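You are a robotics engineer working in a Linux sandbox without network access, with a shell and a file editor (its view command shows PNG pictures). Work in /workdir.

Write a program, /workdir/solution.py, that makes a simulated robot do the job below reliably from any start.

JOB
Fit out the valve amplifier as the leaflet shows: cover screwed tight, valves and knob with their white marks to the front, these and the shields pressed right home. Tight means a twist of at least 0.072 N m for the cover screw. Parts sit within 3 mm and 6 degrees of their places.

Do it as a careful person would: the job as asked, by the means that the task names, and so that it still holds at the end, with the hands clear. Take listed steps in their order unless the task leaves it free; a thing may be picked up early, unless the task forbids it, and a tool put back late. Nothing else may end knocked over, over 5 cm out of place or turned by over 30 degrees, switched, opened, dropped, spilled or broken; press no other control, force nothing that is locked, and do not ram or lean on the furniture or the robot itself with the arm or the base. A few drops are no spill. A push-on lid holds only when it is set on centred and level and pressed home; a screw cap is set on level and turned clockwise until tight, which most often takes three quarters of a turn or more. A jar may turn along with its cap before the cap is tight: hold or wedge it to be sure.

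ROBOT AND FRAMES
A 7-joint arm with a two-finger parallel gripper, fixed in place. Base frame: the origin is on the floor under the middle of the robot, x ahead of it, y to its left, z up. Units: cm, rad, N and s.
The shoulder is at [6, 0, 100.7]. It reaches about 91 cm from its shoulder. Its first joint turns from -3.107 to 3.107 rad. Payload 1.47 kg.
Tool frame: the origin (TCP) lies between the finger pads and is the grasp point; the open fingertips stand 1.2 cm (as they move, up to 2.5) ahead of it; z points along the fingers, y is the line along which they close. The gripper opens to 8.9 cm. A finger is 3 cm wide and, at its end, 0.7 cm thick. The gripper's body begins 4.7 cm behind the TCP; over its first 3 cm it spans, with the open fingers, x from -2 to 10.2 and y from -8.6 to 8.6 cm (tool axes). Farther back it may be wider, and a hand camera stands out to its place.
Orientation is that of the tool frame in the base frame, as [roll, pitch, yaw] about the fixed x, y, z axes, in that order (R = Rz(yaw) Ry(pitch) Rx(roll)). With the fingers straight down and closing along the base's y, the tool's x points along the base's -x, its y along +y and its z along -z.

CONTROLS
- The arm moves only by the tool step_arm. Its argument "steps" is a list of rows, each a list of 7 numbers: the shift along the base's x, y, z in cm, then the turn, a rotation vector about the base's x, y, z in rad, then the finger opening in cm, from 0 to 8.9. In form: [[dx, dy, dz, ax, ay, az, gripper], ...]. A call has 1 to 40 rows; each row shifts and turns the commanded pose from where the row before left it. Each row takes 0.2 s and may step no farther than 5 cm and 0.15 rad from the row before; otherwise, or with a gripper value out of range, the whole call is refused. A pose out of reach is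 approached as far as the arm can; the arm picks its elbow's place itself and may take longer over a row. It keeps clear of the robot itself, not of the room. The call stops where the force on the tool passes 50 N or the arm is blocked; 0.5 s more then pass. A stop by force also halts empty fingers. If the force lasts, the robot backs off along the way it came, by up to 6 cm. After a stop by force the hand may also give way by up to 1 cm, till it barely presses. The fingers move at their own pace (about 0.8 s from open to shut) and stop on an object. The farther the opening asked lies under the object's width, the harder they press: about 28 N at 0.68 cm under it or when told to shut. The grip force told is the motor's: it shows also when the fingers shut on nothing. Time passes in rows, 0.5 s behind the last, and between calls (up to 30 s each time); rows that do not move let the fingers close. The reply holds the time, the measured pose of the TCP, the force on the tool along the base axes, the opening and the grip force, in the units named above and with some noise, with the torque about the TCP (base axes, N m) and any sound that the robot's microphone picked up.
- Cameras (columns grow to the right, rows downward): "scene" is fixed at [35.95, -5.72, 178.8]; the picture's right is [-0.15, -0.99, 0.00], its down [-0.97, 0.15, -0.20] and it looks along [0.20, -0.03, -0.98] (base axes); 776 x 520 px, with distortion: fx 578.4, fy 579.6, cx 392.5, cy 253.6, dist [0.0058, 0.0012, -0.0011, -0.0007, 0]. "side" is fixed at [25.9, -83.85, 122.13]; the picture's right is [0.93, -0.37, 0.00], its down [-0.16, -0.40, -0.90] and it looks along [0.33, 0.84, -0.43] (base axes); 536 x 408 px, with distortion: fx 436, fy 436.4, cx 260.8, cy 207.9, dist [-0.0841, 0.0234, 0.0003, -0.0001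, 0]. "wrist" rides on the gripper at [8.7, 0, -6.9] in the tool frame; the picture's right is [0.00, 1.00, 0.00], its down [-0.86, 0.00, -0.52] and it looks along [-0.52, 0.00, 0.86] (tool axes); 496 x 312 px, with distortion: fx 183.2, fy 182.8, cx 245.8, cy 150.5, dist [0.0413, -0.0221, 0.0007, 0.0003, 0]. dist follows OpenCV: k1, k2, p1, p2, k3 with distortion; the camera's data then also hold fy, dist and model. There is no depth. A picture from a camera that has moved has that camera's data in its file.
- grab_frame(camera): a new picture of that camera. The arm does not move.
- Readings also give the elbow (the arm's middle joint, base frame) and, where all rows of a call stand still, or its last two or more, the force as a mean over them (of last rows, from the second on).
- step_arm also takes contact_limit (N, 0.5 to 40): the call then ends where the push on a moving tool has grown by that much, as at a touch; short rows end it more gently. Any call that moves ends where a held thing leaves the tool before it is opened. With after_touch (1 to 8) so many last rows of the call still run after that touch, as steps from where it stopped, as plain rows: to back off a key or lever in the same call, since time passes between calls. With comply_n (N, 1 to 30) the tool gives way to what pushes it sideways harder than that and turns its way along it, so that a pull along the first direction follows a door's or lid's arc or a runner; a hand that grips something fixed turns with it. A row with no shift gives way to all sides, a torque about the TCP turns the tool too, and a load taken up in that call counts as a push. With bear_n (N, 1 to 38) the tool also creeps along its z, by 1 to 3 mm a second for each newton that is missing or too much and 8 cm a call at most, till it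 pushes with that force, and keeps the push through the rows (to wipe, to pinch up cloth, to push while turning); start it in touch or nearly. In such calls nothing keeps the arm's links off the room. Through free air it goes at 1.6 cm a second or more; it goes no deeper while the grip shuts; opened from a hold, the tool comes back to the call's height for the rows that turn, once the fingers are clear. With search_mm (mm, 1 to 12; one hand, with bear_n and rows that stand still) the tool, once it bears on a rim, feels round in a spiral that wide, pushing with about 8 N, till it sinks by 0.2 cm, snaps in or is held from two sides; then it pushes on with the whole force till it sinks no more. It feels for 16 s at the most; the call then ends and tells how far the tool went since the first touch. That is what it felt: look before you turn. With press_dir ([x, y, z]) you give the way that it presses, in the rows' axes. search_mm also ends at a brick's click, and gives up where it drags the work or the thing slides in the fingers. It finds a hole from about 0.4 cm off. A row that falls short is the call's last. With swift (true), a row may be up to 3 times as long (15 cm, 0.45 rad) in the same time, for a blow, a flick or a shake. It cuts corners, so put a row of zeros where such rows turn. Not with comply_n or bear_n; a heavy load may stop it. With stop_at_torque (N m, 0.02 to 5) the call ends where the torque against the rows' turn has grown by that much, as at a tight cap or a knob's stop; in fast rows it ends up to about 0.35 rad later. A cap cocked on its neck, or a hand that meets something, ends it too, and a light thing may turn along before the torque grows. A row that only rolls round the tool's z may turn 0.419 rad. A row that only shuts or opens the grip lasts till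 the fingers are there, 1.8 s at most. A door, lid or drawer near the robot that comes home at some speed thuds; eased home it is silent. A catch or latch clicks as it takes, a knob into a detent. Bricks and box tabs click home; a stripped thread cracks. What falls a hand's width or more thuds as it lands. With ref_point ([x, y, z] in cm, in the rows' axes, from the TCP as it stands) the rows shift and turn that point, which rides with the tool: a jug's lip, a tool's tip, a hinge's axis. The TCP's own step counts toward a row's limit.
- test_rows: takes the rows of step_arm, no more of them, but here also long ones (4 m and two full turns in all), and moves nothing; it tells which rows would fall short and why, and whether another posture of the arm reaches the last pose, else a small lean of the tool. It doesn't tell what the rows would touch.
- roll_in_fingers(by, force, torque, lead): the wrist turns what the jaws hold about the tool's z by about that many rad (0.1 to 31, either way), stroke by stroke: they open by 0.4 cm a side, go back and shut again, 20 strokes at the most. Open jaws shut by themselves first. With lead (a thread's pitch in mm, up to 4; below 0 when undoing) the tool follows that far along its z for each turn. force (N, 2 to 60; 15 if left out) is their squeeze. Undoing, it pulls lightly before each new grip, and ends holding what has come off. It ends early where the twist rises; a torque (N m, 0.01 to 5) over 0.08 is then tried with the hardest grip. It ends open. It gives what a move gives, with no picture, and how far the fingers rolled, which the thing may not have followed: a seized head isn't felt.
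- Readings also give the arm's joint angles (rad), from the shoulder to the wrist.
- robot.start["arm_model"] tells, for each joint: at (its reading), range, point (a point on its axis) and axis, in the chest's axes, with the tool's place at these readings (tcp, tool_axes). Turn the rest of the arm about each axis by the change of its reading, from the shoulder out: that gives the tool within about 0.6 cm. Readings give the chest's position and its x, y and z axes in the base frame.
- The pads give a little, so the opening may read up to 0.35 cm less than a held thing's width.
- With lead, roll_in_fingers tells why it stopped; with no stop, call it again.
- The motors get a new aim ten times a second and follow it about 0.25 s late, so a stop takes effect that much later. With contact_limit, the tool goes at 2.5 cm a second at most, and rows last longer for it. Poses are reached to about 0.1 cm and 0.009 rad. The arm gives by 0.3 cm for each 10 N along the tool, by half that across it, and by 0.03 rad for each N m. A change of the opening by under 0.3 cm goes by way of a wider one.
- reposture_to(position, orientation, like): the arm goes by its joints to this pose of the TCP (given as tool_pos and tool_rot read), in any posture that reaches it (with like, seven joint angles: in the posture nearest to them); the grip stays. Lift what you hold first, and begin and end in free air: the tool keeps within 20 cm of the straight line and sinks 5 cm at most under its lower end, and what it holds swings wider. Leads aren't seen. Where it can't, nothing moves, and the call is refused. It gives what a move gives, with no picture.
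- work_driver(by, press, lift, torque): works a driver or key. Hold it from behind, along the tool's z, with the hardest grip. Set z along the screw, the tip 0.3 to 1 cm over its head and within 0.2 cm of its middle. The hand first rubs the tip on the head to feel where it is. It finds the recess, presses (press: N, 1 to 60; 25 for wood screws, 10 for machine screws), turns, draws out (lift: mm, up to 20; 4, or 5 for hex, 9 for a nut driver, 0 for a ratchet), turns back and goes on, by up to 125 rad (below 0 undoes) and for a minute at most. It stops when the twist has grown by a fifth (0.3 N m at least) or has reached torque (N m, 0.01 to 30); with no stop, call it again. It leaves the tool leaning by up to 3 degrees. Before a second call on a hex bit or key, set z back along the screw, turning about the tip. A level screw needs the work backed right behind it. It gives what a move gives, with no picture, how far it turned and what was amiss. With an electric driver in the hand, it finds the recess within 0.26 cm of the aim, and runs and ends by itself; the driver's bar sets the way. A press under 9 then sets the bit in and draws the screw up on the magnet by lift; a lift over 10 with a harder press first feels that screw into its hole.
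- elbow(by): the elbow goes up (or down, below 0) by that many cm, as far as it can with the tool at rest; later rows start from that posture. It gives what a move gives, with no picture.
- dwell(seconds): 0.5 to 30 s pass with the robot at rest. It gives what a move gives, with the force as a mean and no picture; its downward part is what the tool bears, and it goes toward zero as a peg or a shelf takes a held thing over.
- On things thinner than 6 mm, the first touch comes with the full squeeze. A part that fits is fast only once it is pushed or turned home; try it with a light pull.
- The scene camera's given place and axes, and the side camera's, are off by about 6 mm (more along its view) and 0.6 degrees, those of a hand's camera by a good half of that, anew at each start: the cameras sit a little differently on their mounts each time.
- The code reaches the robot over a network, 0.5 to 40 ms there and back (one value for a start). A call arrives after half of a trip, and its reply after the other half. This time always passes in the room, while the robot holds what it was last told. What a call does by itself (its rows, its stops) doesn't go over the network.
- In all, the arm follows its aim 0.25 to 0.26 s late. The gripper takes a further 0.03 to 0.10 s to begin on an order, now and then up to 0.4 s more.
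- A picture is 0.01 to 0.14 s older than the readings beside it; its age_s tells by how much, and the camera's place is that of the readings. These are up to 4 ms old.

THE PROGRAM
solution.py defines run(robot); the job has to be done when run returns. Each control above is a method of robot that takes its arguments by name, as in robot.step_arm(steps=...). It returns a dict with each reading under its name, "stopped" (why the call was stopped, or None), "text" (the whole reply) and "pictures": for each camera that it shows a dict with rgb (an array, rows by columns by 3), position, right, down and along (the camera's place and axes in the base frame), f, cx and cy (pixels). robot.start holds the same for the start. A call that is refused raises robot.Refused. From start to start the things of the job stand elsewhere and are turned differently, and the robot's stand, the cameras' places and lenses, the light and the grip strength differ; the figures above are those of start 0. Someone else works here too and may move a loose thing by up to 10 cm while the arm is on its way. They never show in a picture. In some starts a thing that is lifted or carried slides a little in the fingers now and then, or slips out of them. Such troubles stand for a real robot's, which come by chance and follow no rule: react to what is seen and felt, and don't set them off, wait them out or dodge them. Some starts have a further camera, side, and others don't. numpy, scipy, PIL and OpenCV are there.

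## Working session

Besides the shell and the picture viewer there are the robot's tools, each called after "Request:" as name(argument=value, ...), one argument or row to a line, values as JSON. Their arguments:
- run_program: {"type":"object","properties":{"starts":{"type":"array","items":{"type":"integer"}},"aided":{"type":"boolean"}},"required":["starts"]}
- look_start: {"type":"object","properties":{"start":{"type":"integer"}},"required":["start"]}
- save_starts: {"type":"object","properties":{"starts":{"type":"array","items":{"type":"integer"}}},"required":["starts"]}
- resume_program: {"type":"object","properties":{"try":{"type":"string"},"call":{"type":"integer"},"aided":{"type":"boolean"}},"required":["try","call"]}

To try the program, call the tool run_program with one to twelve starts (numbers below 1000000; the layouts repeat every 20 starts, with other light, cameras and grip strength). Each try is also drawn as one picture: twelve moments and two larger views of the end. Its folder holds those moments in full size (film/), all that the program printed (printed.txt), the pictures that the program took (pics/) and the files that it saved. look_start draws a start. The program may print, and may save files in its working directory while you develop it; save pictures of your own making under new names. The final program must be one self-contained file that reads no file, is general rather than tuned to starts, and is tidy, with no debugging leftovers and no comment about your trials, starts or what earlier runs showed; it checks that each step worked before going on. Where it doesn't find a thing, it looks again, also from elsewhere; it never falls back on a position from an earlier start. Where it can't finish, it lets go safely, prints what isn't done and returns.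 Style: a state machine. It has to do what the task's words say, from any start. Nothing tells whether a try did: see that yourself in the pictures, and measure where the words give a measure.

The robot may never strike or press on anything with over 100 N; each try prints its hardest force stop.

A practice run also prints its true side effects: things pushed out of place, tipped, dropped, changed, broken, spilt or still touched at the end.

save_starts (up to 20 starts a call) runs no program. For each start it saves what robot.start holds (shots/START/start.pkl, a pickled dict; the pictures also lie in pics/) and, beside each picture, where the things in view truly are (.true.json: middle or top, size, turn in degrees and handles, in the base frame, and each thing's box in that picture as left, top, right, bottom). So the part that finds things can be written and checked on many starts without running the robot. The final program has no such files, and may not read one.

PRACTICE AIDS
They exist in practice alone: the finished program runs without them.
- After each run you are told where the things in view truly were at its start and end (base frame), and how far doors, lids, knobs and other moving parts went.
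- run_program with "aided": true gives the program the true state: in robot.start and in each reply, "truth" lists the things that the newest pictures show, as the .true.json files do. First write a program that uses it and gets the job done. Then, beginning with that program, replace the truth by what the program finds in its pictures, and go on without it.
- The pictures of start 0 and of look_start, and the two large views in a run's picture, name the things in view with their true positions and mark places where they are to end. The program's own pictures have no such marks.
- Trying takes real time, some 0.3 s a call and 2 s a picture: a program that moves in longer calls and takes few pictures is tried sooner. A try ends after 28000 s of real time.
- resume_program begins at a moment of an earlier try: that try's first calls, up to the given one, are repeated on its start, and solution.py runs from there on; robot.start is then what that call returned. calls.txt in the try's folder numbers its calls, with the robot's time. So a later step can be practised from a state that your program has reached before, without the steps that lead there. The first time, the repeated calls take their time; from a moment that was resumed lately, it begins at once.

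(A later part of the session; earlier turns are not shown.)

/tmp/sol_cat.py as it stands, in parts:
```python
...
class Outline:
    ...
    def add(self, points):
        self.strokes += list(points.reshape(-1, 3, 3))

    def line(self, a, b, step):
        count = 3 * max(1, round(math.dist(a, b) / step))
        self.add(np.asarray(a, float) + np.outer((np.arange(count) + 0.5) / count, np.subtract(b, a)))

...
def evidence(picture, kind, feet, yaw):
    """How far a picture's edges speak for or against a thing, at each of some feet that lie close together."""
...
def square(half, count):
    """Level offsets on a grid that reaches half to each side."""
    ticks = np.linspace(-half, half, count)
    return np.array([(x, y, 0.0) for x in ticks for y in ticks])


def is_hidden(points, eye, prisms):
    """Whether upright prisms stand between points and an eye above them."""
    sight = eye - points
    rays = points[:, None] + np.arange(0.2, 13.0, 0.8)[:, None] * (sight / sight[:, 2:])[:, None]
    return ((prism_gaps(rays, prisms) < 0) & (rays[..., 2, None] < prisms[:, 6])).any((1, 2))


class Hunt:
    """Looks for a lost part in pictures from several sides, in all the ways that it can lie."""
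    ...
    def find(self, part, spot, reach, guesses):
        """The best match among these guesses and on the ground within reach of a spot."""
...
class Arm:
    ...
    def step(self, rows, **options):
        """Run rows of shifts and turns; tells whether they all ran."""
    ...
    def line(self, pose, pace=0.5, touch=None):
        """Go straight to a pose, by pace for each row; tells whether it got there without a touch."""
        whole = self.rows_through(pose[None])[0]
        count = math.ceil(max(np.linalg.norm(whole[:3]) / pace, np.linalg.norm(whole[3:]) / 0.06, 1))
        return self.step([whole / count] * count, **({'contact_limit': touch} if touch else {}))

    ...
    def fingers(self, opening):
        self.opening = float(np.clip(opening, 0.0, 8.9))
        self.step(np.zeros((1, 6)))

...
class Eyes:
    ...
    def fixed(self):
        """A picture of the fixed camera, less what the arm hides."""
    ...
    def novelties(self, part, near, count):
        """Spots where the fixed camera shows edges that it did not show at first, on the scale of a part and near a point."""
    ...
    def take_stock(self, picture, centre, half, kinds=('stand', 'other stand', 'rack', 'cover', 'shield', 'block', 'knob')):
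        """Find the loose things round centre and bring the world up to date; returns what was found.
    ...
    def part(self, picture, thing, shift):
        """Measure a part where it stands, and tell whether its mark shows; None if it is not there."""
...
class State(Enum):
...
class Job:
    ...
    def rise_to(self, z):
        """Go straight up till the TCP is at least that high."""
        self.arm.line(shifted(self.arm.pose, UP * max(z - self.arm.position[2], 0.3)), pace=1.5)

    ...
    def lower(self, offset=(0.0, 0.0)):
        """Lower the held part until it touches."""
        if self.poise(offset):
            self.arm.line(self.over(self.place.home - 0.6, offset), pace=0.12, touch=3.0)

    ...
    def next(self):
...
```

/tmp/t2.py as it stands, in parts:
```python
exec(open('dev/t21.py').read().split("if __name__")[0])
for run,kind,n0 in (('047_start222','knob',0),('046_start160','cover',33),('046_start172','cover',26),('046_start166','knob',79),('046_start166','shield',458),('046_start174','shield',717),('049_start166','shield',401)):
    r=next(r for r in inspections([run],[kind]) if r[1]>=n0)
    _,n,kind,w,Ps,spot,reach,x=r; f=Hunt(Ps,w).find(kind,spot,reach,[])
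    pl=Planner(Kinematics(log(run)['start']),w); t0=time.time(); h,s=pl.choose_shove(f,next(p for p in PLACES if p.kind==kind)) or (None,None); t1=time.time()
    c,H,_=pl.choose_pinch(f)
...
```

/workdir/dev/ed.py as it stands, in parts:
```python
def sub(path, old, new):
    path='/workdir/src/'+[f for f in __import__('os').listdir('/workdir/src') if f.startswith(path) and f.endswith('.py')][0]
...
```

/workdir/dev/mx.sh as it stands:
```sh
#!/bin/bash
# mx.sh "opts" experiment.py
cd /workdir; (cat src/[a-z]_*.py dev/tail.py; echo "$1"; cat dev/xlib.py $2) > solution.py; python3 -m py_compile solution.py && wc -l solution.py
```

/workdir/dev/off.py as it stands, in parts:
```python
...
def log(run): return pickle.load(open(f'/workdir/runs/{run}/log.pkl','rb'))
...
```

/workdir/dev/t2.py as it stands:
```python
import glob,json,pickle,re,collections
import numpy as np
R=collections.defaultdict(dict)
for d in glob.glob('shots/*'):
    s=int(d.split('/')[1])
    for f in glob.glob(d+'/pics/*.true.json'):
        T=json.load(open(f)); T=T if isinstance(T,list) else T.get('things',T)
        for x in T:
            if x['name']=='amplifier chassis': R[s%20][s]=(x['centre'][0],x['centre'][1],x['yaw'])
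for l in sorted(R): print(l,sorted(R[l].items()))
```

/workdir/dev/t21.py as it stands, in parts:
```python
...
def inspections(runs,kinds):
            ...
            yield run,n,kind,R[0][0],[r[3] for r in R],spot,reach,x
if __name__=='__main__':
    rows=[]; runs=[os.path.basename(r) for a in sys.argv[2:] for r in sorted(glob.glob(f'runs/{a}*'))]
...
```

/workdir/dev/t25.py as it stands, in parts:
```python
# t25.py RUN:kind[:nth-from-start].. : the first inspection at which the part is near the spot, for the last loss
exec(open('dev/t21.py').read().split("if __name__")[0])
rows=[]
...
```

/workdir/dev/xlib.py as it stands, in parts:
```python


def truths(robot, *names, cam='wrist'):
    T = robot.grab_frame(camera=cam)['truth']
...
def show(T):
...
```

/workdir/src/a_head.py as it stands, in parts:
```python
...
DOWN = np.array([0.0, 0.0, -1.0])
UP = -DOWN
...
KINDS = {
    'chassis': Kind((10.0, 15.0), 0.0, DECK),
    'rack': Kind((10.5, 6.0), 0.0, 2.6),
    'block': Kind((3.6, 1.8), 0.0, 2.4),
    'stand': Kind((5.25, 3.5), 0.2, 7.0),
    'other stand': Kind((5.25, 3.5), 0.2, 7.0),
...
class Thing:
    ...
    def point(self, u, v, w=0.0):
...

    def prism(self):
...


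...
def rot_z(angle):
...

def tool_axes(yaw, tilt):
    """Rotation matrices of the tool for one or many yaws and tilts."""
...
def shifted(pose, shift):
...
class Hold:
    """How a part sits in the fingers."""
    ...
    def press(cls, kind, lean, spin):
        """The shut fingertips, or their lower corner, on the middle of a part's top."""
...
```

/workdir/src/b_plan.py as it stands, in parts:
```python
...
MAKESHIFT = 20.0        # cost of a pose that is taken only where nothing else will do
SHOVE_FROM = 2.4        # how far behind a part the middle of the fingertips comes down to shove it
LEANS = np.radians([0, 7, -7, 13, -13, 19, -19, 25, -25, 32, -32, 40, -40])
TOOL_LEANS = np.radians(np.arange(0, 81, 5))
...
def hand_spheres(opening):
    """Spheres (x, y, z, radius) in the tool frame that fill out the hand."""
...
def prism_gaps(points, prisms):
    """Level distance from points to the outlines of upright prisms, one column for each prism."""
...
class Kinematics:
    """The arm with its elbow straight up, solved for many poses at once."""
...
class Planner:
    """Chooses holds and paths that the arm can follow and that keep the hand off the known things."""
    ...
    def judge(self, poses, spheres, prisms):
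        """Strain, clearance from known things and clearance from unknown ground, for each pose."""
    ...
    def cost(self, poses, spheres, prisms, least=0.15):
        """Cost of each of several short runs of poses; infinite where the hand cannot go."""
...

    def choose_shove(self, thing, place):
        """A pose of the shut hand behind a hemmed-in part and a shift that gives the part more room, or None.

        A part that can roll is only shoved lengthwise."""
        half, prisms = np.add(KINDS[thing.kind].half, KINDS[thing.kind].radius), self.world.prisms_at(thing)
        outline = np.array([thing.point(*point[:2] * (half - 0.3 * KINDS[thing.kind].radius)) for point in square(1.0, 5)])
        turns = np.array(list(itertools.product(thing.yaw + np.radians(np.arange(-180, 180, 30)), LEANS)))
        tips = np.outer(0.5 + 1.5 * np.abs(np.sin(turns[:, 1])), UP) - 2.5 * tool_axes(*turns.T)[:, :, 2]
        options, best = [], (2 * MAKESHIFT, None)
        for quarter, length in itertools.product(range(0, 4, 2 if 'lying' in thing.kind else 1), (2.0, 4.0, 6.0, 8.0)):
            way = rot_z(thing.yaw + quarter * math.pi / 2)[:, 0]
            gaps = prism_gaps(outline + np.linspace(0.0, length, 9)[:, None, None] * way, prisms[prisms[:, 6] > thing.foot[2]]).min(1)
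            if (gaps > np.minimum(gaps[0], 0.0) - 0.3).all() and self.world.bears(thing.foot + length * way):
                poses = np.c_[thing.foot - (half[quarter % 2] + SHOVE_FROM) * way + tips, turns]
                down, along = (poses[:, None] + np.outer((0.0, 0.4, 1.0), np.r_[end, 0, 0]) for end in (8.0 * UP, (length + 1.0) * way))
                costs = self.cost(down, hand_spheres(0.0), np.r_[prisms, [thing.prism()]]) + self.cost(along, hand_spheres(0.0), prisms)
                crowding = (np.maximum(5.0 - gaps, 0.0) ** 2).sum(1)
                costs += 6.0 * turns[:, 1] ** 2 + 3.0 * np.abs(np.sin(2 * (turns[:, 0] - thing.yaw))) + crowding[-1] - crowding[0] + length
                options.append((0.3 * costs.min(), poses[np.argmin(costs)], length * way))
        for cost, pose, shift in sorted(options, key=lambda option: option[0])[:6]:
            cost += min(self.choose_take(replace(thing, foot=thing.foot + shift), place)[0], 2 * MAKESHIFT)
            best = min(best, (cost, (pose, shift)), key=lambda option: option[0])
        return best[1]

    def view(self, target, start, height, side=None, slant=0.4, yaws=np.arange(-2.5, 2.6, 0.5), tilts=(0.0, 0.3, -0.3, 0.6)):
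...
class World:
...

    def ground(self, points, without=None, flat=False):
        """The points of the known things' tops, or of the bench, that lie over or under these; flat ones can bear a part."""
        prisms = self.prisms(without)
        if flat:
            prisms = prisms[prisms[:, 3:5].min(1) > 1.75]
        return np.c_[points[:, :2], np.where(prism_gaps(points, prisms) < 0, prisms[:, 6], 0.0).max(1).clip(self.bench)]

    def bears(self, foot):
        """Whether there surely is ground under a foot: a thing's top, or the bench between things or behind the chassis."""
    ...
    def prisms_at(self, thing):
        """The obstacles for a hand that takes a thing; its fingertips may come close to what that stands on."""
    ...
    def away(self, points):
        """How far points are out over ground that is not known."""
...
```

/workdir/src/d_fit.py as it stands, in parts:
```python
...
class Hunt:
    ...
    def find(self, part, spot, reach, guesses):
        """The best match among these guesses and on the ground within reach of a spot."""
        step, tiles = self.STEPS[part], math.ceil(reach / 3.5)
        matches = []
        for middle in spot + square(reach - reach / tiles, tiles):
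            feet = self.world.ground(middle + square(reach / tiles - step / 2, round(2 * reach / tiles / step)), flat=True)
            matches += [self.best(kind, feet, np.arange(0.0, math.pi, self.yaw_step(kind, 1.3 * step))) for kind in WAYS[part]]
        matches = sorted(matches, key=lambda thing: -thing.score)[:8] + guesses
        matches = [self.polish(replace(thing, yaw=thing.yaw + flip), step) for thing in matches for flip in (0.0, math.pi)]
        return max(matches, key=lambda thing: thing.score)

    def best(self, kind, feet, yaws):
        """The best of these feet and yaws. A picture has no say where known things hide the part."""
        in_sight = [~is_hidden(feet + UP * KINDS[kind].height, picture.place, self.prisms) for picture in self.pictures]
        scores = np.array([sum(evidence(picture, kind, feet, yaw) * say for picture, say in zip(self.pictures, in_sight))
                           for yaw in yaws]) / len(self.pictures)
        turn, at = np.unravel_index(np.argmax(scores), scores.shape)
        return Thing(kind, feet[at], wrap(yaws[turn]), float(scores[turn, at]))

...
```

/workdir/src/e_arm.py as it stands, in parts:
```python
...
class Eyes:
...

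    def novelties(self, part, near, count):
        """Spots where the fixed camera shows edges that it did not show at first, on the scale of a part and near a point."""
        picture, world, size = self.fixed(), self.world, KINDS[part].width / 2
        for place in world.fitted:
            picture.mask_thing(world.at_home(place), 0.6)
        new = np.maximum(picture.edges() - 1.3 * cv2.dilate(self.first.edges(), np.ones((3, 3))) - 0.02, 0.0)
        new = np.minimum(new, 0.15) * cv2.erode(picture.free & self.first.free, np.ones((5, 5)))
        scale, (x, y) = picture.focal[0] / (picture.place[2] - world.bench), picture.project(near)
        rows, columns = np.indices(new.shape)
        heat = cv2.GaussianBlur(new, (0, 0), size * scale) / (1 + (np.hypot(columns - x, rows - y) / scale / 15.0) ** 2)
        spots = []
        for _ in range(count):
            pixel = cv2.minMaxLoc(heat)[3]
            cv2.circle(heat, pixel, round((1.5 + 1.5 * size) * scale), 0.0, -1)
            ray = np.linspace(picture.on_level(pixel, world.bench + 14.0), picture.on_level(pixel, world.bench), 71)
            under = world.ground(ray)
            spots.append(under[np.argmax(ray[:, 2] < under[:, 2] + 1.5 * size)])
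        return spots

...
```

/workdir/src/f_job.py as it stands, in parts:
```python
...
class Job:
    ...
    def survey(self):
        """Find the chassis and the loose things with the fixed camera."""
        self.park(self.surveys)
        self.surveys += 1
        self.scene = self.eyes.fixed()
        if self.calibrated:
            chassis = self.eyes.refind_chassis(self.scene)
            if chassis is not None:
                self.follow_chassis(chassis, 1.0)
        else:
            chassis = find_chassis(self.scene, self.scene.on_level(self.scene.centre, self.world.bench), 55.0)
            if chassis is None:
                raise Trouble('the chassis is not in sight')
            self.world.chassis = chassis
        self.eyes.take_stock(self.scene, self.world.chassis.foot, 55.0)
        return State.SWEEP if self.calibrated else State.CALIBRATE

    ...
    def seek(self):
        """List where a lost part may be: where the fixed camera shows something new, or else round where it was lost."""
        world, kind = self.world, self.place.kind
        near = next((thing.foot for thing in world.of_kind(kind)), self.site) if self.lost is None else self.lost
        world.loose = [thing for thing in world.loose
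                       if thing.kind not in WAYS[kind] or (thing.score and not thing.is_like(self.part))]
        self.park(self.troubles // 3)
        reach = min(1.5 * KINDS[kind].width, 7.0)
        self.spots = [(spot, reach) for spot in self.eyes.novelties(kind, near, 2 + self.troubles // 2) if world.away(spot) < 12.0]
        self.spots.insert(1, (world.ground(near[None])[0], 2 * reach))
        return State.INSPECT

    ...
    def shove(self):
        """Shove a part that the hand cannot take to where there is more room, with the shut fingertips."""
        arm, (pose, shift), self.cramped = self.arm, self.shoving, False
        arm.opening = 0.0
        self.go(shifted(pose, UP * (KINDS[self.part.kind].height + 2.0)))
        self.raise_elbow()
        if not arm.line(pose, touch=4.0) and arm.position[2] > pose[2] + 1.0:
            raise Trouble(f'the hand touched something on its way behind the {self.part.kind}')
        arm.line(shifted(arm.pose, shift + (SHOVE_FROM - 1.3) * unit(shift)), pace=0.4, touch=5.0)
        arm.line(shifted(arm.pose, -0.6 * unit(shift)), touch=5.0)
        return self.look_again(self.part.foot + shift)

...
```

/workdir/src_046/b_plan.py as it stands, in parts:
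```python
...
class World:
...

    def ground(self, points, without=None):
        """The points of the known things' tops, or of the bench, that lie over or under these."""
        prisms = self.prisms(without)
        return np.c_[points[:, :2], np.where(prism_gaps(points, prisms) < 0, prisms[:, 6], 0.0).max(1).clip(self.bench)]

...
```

```bash
cd /workdir; cat > /tmp/t3.py <<'E'
exec(open('dev/t21.py').read().split("if __name__")[0])
run,kind='046_start172','cover'
r=next(r for r in inspections([run],[kind]) if r[1]>=26)
_,n,kind,w,Ps,spot,reach,x=r; f=Hunt(Ps,w).find(kind,spot,reach,[])
pl=Planner(Kinematics(log(run)['start']),w); pr=w.prisms_at(f)
half=np.add(KINDS[f.kind].half,0)
for q in range(4):
    way=rot_z(f.yaw+q*math.pi/2)[:,0]
    P=np.array([np.r_[f.foot-(half[q%2]+2.4)*way+UP*3.0,f.yaw+a,0] for a in np.radians([0,90,180,270])])
    print(q,way,pl.judge(P,hand_spheres(0.0),pr)[1],pl.judge(P,hand_spheres(0.0),np.array([f.prism()]))[1],[w.bears(f.foot+l*way) for l in (2,4,6,8)])
r=next(r for r in inspections(['046_start166'],['shield']) if r[1]>=458)
_,n,kind,w,Ps,spot,reach,x=r; print(spot,x,Hunt(Ps,w).find(kind,spot,reach,[]))
E
python3 /tmp/t3.py
```

```text
0 [-0.1 -1.   0. ] [-0.96 -1.3  -0.96 -1.3 ] [ 0.6 -1.1  0.6 -1.1] [True, True, True, True]
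1 [ 1.  -0.1  0. ] [-1.38 -2.45 -1.38 -2.45] [-1.1  0.6 -1.1  0.6] [True, True, True, True]
2 [0.1 1.  0. ] [ 1.08 -0.04  1.08 -0.04] [ 0.6 -1.1  0.6 -1.1] [True, True, True, True]
3 [-1.   0.1  0. ] [ 1.18  2.75 -0.53  0.81] [-1.1  0.6 -1.1  0.6] [True, True, True, False]
[ 43.99 -19.14  78.74] {'name': 'valve shield', 'centre': [43.4, -18.7, 80.9], 'size': [4.2, 4.2, 8.1], 'yaw': -139.0, 'tilt': 90, 'foot_top_z': [78.7, 83.2]} Thing(kind='shield', foot=array([ 37.81, -19.73,  78.74]), yaw=np.float64(0.0), score=20.272314071655273, hole=None)
```

View /workdir/v/crops.png

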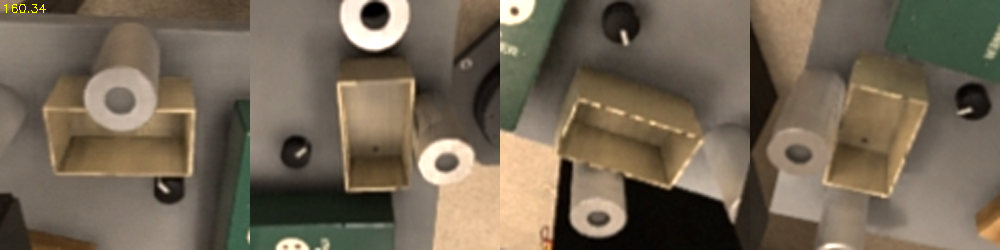

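```bash
cd /workdir; cat > /tmp/e.py <<'E'
exec(open('dev/ed.py').read())
sub('d',', flat=True)',')')
sub('b','''    def ground(self, points, without=None, flat=False):
        """The points of the known things' tops, or of the bench, that lie over or under these; flat ones can bear a part."""
        prisms = self.prisms(without)
        if flat:
            prisms = prisms[prisms[:, 3:5].min(1) > 1.75]
''','''    def ground(self, points, without=None):
        """The points of the known things' tops, or of the bench, that lie over or under these."""
        prisms = self.prisms(without)
''')
sub('d','''        in_sight = [~is_hidden(feet + UP * KINDS[kind].height, picture.place, self.prisms) for picture in self.pictures]
        scores = np.array([sum(evidence(picture, kind, feet, yaw) * say for picture, say in zip(self.pictures, in_sight))
                           for yaw in yaws]) / len(self.pictures)
''','''        scores = np.zeros((len(yaws), len(feet)))
        for picture in self.pictures:
            if math.dist(picture.place, feet.mean(0)) > 2.0 + KINDS[kind].height:
                in_sight = ~is_hidden(feet + UP * KINDS[kind].height, picture.place, self.prisms)
                scores += np.array([evidence(picture, kind, feet, yaw) for yaw in yaws]) * in_sight / len(self.pictures)
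''')
sub('d','> 2.0 + KINDS[kind].height:','> 4.0 + KINDS[kind].height:')
s=open('src/b_plan.py').read(); a=s.index('    def choose_shove('); b=s.index('        for cost, pose, shift in sorted(options')
s=s[:a]+'''    def choose_shove(self, thing, place):
        """A pose of the shut hand behind a hemmed-in part and a shift that gives the part more room, or None.

        A part that can roll is only shoved lengthwise."""
        shape, prisms, spheres = KINDS[thing.kind], self.world.prisms_at(thing), hand_spheres(0.0)
        outline = np.array([thing.point(u, v) for u, v in square(1.0, 5)[:, :2] * np.add(shape.half, 0.7 * shape.radius)])
        turns = np.array(list(itertools.product(thing.yaw + np.radians(np.arange(-180, 180, 30)), LEANS)))
        axes = tool_axes(*turns.T)
        tcps = np.outer(0.5 + 1.5 * np.abs(np.sin(turns[:, 1])), UP) - 2.5 * axes[:, :, 2]
        centres = tcps[:, None] + np.einsum('nij,kj->nki', axes, spheres[:, :3])
        girths = np.sqrt(np.maximum(spheres[:, 3] ** 2 - np.maximum(centres[..., 2] - shape.height, 0.0) ** 2, 0.0))
        options, best = [], (2 * MAKESHIFT, None)
        for quarter, length in itertools.product(range(0, 4, 2 if 'lying' in thing.kind else 1), (2.0, 4.0, 6.0, 8.0)):
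            way = rot_z(thing.yaw + quarter * math.pi / 2)[:, 0]
            gaps = prism_gaps(outline + np.linspace(0.0, length, 9)[:, None, None] * way, prisms[prisms[:, 6] > thing.foot[2]]).min(1)
            if (gaps > np.minimum(gaps[0], 0.0) - 0.3).all() and self.world.bears(thing.foot + length * way):
                behind = shape.half[quarter % 2] + shape.radius + RUN_UP + np.where(girths > 0, centres @ way + girths, -9.0).max(1)
                poses = np.c_[thing.foot + tcps - np.outer(behind, way), turns]
                down, along = (poses[:, None] + np.outer((0.0, 0.4, 1.0), np.r_[end, 0, 0]) for end in (8.0 * UP, (length + RUN_UP) * way))
                costs = self.cost(down, spheres, np.r_[prisms, [thing.prism()]]) + self.cost(along, spheres, prisms)
                crowding = (np.maximum(5.0 - gaps, 0.0) ** 2).sum(1)
                costs += 6.0 * turns[:, 1] ** 2 + behind + crowding[-1] - crowding[0] + length
                options.append((0.3 * costs.min(), poses[np.argmin(costs)], length * way))
'''+s[b:]
open('src/b_plan.py','w').write(s)
sub('b','''SHOVE_FROM = 2.4        # how far behind a part the middle of the fingertips comes down to shove it
''','''RUN_UP = 0.9            # how far behind a part the fingers come down to shove it
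''')
sub('f','(SHOVE_FROM - 1.3)','RUN_UP')
sub('e','''    def novelties(self, part, near, count):
        """Spots where the fixed camera shows edges that it did not show at first, on the scale of a part and near a point."""
        picture, world, size = self.fixed(), self.world, KINDS[part].width / 2
''','''    def novelties(self, picture, part, near, count):
        """Spots where the fixed camera shows edges that it did not show at first, on the scale of a part and near a point."""
        world, size = self.world, KINDS[part].width / 2
''')
sub('f','''        reach = min(1.5 * KINDS[kind].width, 7.0)
        self.spots = [(spot, reach) for spot in self.eyes.novelties(kind, near, 2 + self.troubles // 2) if world.away(spot) < 12.0]
''','''        self.scene = self.eyes.fixed()
        self.eyes.take_stock(self.scene, near, 25.0, [other for other in ('shield', 'block', 'knob') if other != kind])
        reach = min(1.5 * KINDS[kind].width, 7.0)
        spots = self.eyes.novelties(self.scene, kind, near, 2 + self.troubles // 2)
        self.spots = [(spot, reach) for spot in spots if world.away(spot) < 12.0]
''')
E
python3 /tmp/e.py; python3 /tmp/t2.py
```

```text
047_start222 lying knob [82.36 -9.26 73.01] 92 pinch inf None shove None None 1.0 then False
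046_start160 cover on its side [ 49.21 -33.21  72.95] 65 pinch 4.3 1.85 shove None None 7.2 then False
046_start172 cover on its side [ 55.08 -32.48  72.94] -96 pinch 33.0 1.84 shove [ 38.99 -31.56  76.36  -0.62  -0.56] [ 1.99 -0.2   0.  ] 11.6 then 9.10594730284862
046_start166 lying knob [ 41.53 -29.92  72.94] -88 pinch inf None shove None None 5.8 then False
046_start166 lying shield [ 43.4  -18.67  78.74] 132 pinch 8.9 1.3 shove None None 1.3 then False
046_start174 lying shield [ 53.57 -14.55  78.81] 134 pinch 6.3 1.3 shove None None 0.2 then False
049_start166 lying shield [ 44.04 -19.78  78.84] 137 pinch 8.0 0.6 shove None None 1.8 then False
```

```bash
cd /workdir; cat > /tmp/t3.py <<'E'
exec(open('dev/t21.py').read().split("if __name__")[0])
for run,kind,n0 in (('047_start222','knob',0),('046_start160','cover',33),('046_start172','cover',26),('046_start166','knob',79),('049_start166','shield',401)):
    r=next(r for r in inspections([run],[kind]) if r[1]>=n0)
    _,n,kind,w,Ps,spot,reach,x=r; thing=f=Hunt(Ps,w).find(kind,spot,reach,[])
    pl=Planner(Kinematics(log(run)['start']),w); prisms=w.prisms_at(f); shape=KINDS[f.kind]; spheres=hand_spheres(0.0)
    turns = np.array(list(itertools.product(thing.yaw + np.radians(np.arange(-180, 180, 30)), LEANS)))
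    axes = tool_axes(*turns.T)
    tcps = np.outer(0.5 + 1.5 * np.abs(np.sin(turns[:, 1])), UP) - 2.5 * axes[:, :, 2]
    centres = tcps[:, None] + np.einsum('nij,kj->nki', axes, spheres[:, :3])
    girths = np.sqrt(np.maximum(spheres[:, 3] ** 2 - np.maximum(centres[..., 2] - shape.height, 0.0) ** 2, 0.0))
    print(run,f.kind,f.foot,round(math.degrees(f.yaw)))
    for q in range(0,4,2 if 'lying' in f.kind else 1):
        way=rot_z(f.yaw+q*math.pi/2)[:,0]
        behind = shape.half[q % 2] + shape.radius + RUN_UP + np.where(girths > 0, centres @ way + girths, -9.0).max(1)
        poses = np.c_[thing.foot + tcps - np.outer(behind, way), turns]
        st,g,_,_=pl.judge(poses,spheres,np.r_[prisms,[f.prism()]])
        G=[np.minimum(g,pl.judge(poses+np.r_[way*(l+.9),0,0],spheres,prisms)[1]) for l in (2,4,6)]
        ok=(st<1.1)&(behind<shape.half[q%2]+6); i=np.argmax(np.where(ok,g,-9))
        print('  ',q,way[:2],'start',round(g[i],2),'ends',[round(np.where(ok,x,-9).max(),2) for x in G],[w.bears(f.foot+l*way) for l in (2,4,6)])
E
python3 /tmp/t3.py
```

```text
047_start222 lying knob [82.36 -9.26 73.01] 92
   0 [-0.04  1.  ] start -2.39 ends [np.float64(-2.39), np.float64(-2.39), np.float64(-2.39)] [True, True, True]
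   2 [ 0.04 -1.  ] start 0.9 ends [np.float64(0.79), np.float64(-0.21), np.float64(-2.21)] [True, np.False_, np.False_]
046_start160 cover on its side [ 49.21 -33.21  72.95] 65
   0 [0.42 0.91] start -2.21 ends [np.float64(-2.35), np.float64(-2.33), np.float64(-2.21)] [True, True, np.False_]
   1 [-0.91  0.42] start 0.91 ends [np.float64(0.91), np.float64(0.9), np.float64(0.58)] [True, np.False_, np.False_]
   2 [-0.42 -0.91] start -0.01 ends [np.float64(-0.38), np.float64(-0.51), np.float64(-0.64)] [True, True, True]
   3 [ 0.91 -0.42] start -0.41 ends [np.float64(-2.16), np.float64(-1.24), np.float64(-0.41)] [True, True, True]
046_start172 cover on its side [ 55.08 -32.48  72.94] -96
   0 [-0.1 -1. ] start -0.28 ends [np.float64(-1.1), np.float64(-1.1), np.float64(-0.28)] [True, True, True]
   1 [ 1.  -0.1] start -0.44 ends [np.float64(-0.92), np.float64(-1.08), np.float64(-0.47)] [True, True, True]
   2 [0.1 1. ] start 1.74 ends [np.float64(0.88), np.float64(0.49), np.float64(0.34)] [True, True, True]
   3 [-1.   0.1] start 0.9 ends [np.float64(0.9), np.float64(0.86), np.float64(0.09)] [True, True, True]
046_start166 lying knob [ 41.53 -29.92  72.94] -88
   0 [ 0.04 -1.  ] start -2.49 ends [np.float64(-2.49), np.float64(-2.49), np.float64(-2.49)] [True, True, True]
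   2 [-0.04  1.  ] start 0.9 ends [np.float64(0.24), np.float64(-1.18), np.float64(-2.56)] [np.False_, np.False_, np.False_]
049_start166 lying shield [ 44.04 -19.78  78.84] 137
   0 [-0.73  0.68] start -2.02 ends [np.float64(-2.02), np.float64(-2.02), np.float64(-2.02)] [True, True, True]
   2 [ 0.73 -0.68] start -0.21 ends [np.float64(-0.21), np.float64(-0.21), np.float64(-0.21)] [True, True, np.False_]
```

```bash
cd /workdir; cat > dev/x16.py <<'E'
# friction drag of the standing cover
def experiment(spy, job):
    arm = job.arm; st = State.SURVEY
    while st is not State.GRASP: st = getattr(job, st.name.lower())()
    part = job.part; spy.state = 'x'
    def where():
        return next(x for x in truths(spy, 'cover'))
    for force, lean, opening, way in ((5, 0, 0, 1), (12, 0, 0, -1), (5, 0.3, 0, 1), (5, 0, 2.5, -1), (2.5, 0, 0, 1)):
        c = where(); foot = np.array([*c['centre'][:2], job.world.bench])
        pose = Hold.press('cover', lean, job.hold.spin).pose(foot, part.yaw)
        arm.fingers(opening); arm.line(shifted(pose, UP * 3.0)); arm.line(shifted(pose, DOWN * 0.8), pace=0.3, touch=3.0)
        arm.step(np.zeros((4, 6)), bear_n=force, press_dir=DOWN.tolist()); p0 = arm.position
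        arm.step([[way * 0.2, 0, 0, 0, 0, 0]] * 15 + [np.zeros(6)] * 2, bear_n=force, press_dir=DOWN.tolist()); F = arm.reply['force']; p1 = arm.position
        job.rise_to(job.world.bench + 14); d = where()
        print('drag', force, lean, opening, 'hand', p1 - p0, 'cover', np.subtract(d['centre'], c['centre']), d['yaw'] - c['yaw'], 'F', F)
E
dev/mx.sh "ONLY=('cover',)" dev/x16.py
```

```text
2502 solution.py
```

Request:
run_program(
  starts=[0],
  aided=true,
)

```text
start 0: the program ran to its end; ended at 103 s after 52 calls; force stops 0; side effects: none; picture: runs/050_start0/film.png
truly, at the start (base frame, cm): amplifier chassis middle [53.8, -8.0, 78.5], turned -90.0 degrees; transformer cover middle [52.6, -36.4, 75.6], turned -88.0 degrees; cover screw middle [62.6, -36.9, 75.6], turned 164.0 degrees; cover screw middle [61.6, -40.3, 75.6], turned 164.0 degrees; volume knob middle [52.9, -27.6, 73.9], turned -50.0 degrees; rectifier valve middle [65.8, 16.9, 79.5], turned -141.0 degrees; driver valve middle [53.3, 23.3, 78.6], turned 159.0 degrees; driver valve middle [57.8, 16.3, 78.6], turned -126.0 degrees; power valve middle [61.3, 23.8, 80.4], turned 144.0 degrees; power valve middle [69.3, 24.3, 80.4], turned -161.0 degrees; valve shield middle [44.2, -31.2, 77.1], turned 180.0 degrees; valve shield middle [45.7, -41.5, 77.1], turned 179.0 degrees; cross screwdriver middle [45.0, 36.0, 74.5], turned -90.0 degrees; electric cross screwdriver middle [62.7, 38.5, 88.9], turned -90.0 degrees; woofer screw middle [52.3, 33.1, 75.6], turned 180.0 degrees; woofer screw middle [52.3, 36.7, 75.6], turned 180.0 degrees
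truly, at the end (base frame, cm): amplifier chassis middle [53.8, -8.0, 78.5], turned -90.0 degrees; transformer cover middle [55.5, -36.8, 75.6], turned -81.0 degrees; cover screw middle [62.6, -36.9, 75.6], turned 164.0 degrees; cover screw middle [61.6, -40.3, 75.6], turned 164.0 degrees; volume knob middle [52.9, -27.6, 73.9], turned -50.0 degrees; rectifier valve middle [65.8, 16.9, 79.5], turned -141.0 degrees; driver valve middle [53.3, 23.3, 78.6], turned 159.0 degrees; driver valve middle [57.8, 16.3, 78.6], turned -126.0 degrees; power valve middle [61.3, 23.8, 80.4], turned 144.0 degrees; power valve middle [69.3, 24.3, 80.4], turned -161.0 degrees; valve shield middle [44.2, -31.2, 77.1], turned 180.0 degrees; valve shield middle [45.7, -41.5, 77.1], turned 179.0 degrees; cover screw block middle [62.1, -38.6, 74.2], turned -106.0 degrees; way bar (green end pushed in: it drives in; red: o middle [71.9, -36.1, 83.8], slid to 0.5 (shut -0.5, open 0.5); electric cross screwdriver middle [72.3, -36.3, 88.9], turned -113.0 degrees; electric cross screwdriver shaft middle [72.4, -36.3, 78.5], turned to -0.0 degrees (shut 0.0, open 360.0)
truly, parts that move: way bar (green end pushed in: it drives in; red: o slides from -5 (shut) to 5 (open) mm: 5 at the start, 5 to 5 on the way, 5 at the end; electric cross screwdriver shaft turns from 0 (shut) to 360 (open) degrees: -0 at the start, -0 to -0 on the way, -0 at the end
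drag 5 0 0 hand [2.96 0.03 0.  ] cover [ 2.5 -0.3  0. ] 3.0 F [-1.4, 0.4, 4.6]
drag 12 0 0 hand [-2.51 -0.04  0.02] cover [-2.1  0.   0. ] 1.0 F [4.4, -0.1, 11.2]
drag 5 0.3 0 hand [2.98 0.04 0.02] cover [ 2.6 -0.1  0. ] 0.0 F [-2.1, -1.8, 4.9]
drag 5 0 2.5 hand [-2.96  0.02 -0.02] cover [-1.6  0.1  0. ] 1.0 F [1.9, 0.0, 6.1]
drag 2.5 0 0 hand [2.97 0.05 0.  ] cover [ 1.5 -0.1  0. ] 2.0 F [0.1, -0.7, 2.6]
```

```bash
cd /workdir; ls; wc -l src/*; ls runs | tail -20; cat dev/mk.sh dev/mx.sh dev/ed.py; ls runs/049_start172
```

```text
__pycache__
dev
pics
runs
shots
solution.py
src
src_033
src_035
src_036
src_039
src_041
src_046
src_pre_seek
start0
truth.py
v
   306 src/a_head.py
   485 src/b_plan.py
   248 src/c_see.py
   373 src/d_fit.py
   274 src/e_arm.py
   686 src/f_job.py
  2372 total
046_start170
046_start172
046_start174
047_start108
047_start12
047_start140
047_start150
047_start212
047_start215
047_start216
047_start218
047_start222
047_start3
047_start5
048_start222
049_start160
049_start166
049_start172
049_start174
050_start0
#!/bin/bash
# mk.sh final | mk.sh "TIGHTEN=False; ..."
cd /workdir
if [ "$1" = final ]; then cat src/[a-z]_*.py > solution.py
else (cat src/[a-z]_*.py dev/tail.py; echo "$1") > solution.py; fi
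python3 -m py_compile solution.py && wc -l solution.py
#!/bin/bash
# mx.sh "opts" experiment.py
cd /workdir; (cat src/[a-z]_*.py dev/tail.py; echo "$1"; cat dev/xlib.py $2) > solution.py; python3 -m py_compile solution.py && wc -l solution.py
def sub(path, old, new):
    path='/workdir/src/'+[f for f in __import__('os').listdir('/workdir/src') if f.startswith(path) and f.endswith('.py')][0]
    s=open(path).read(); assert s.count(old)==1,(path,old,s.count(old)); open(path,'w').write(s.replace(old,new))
calls.txt
film
film.png
log.pkl
pics
printed.txt
solution.py
trace.txt
```

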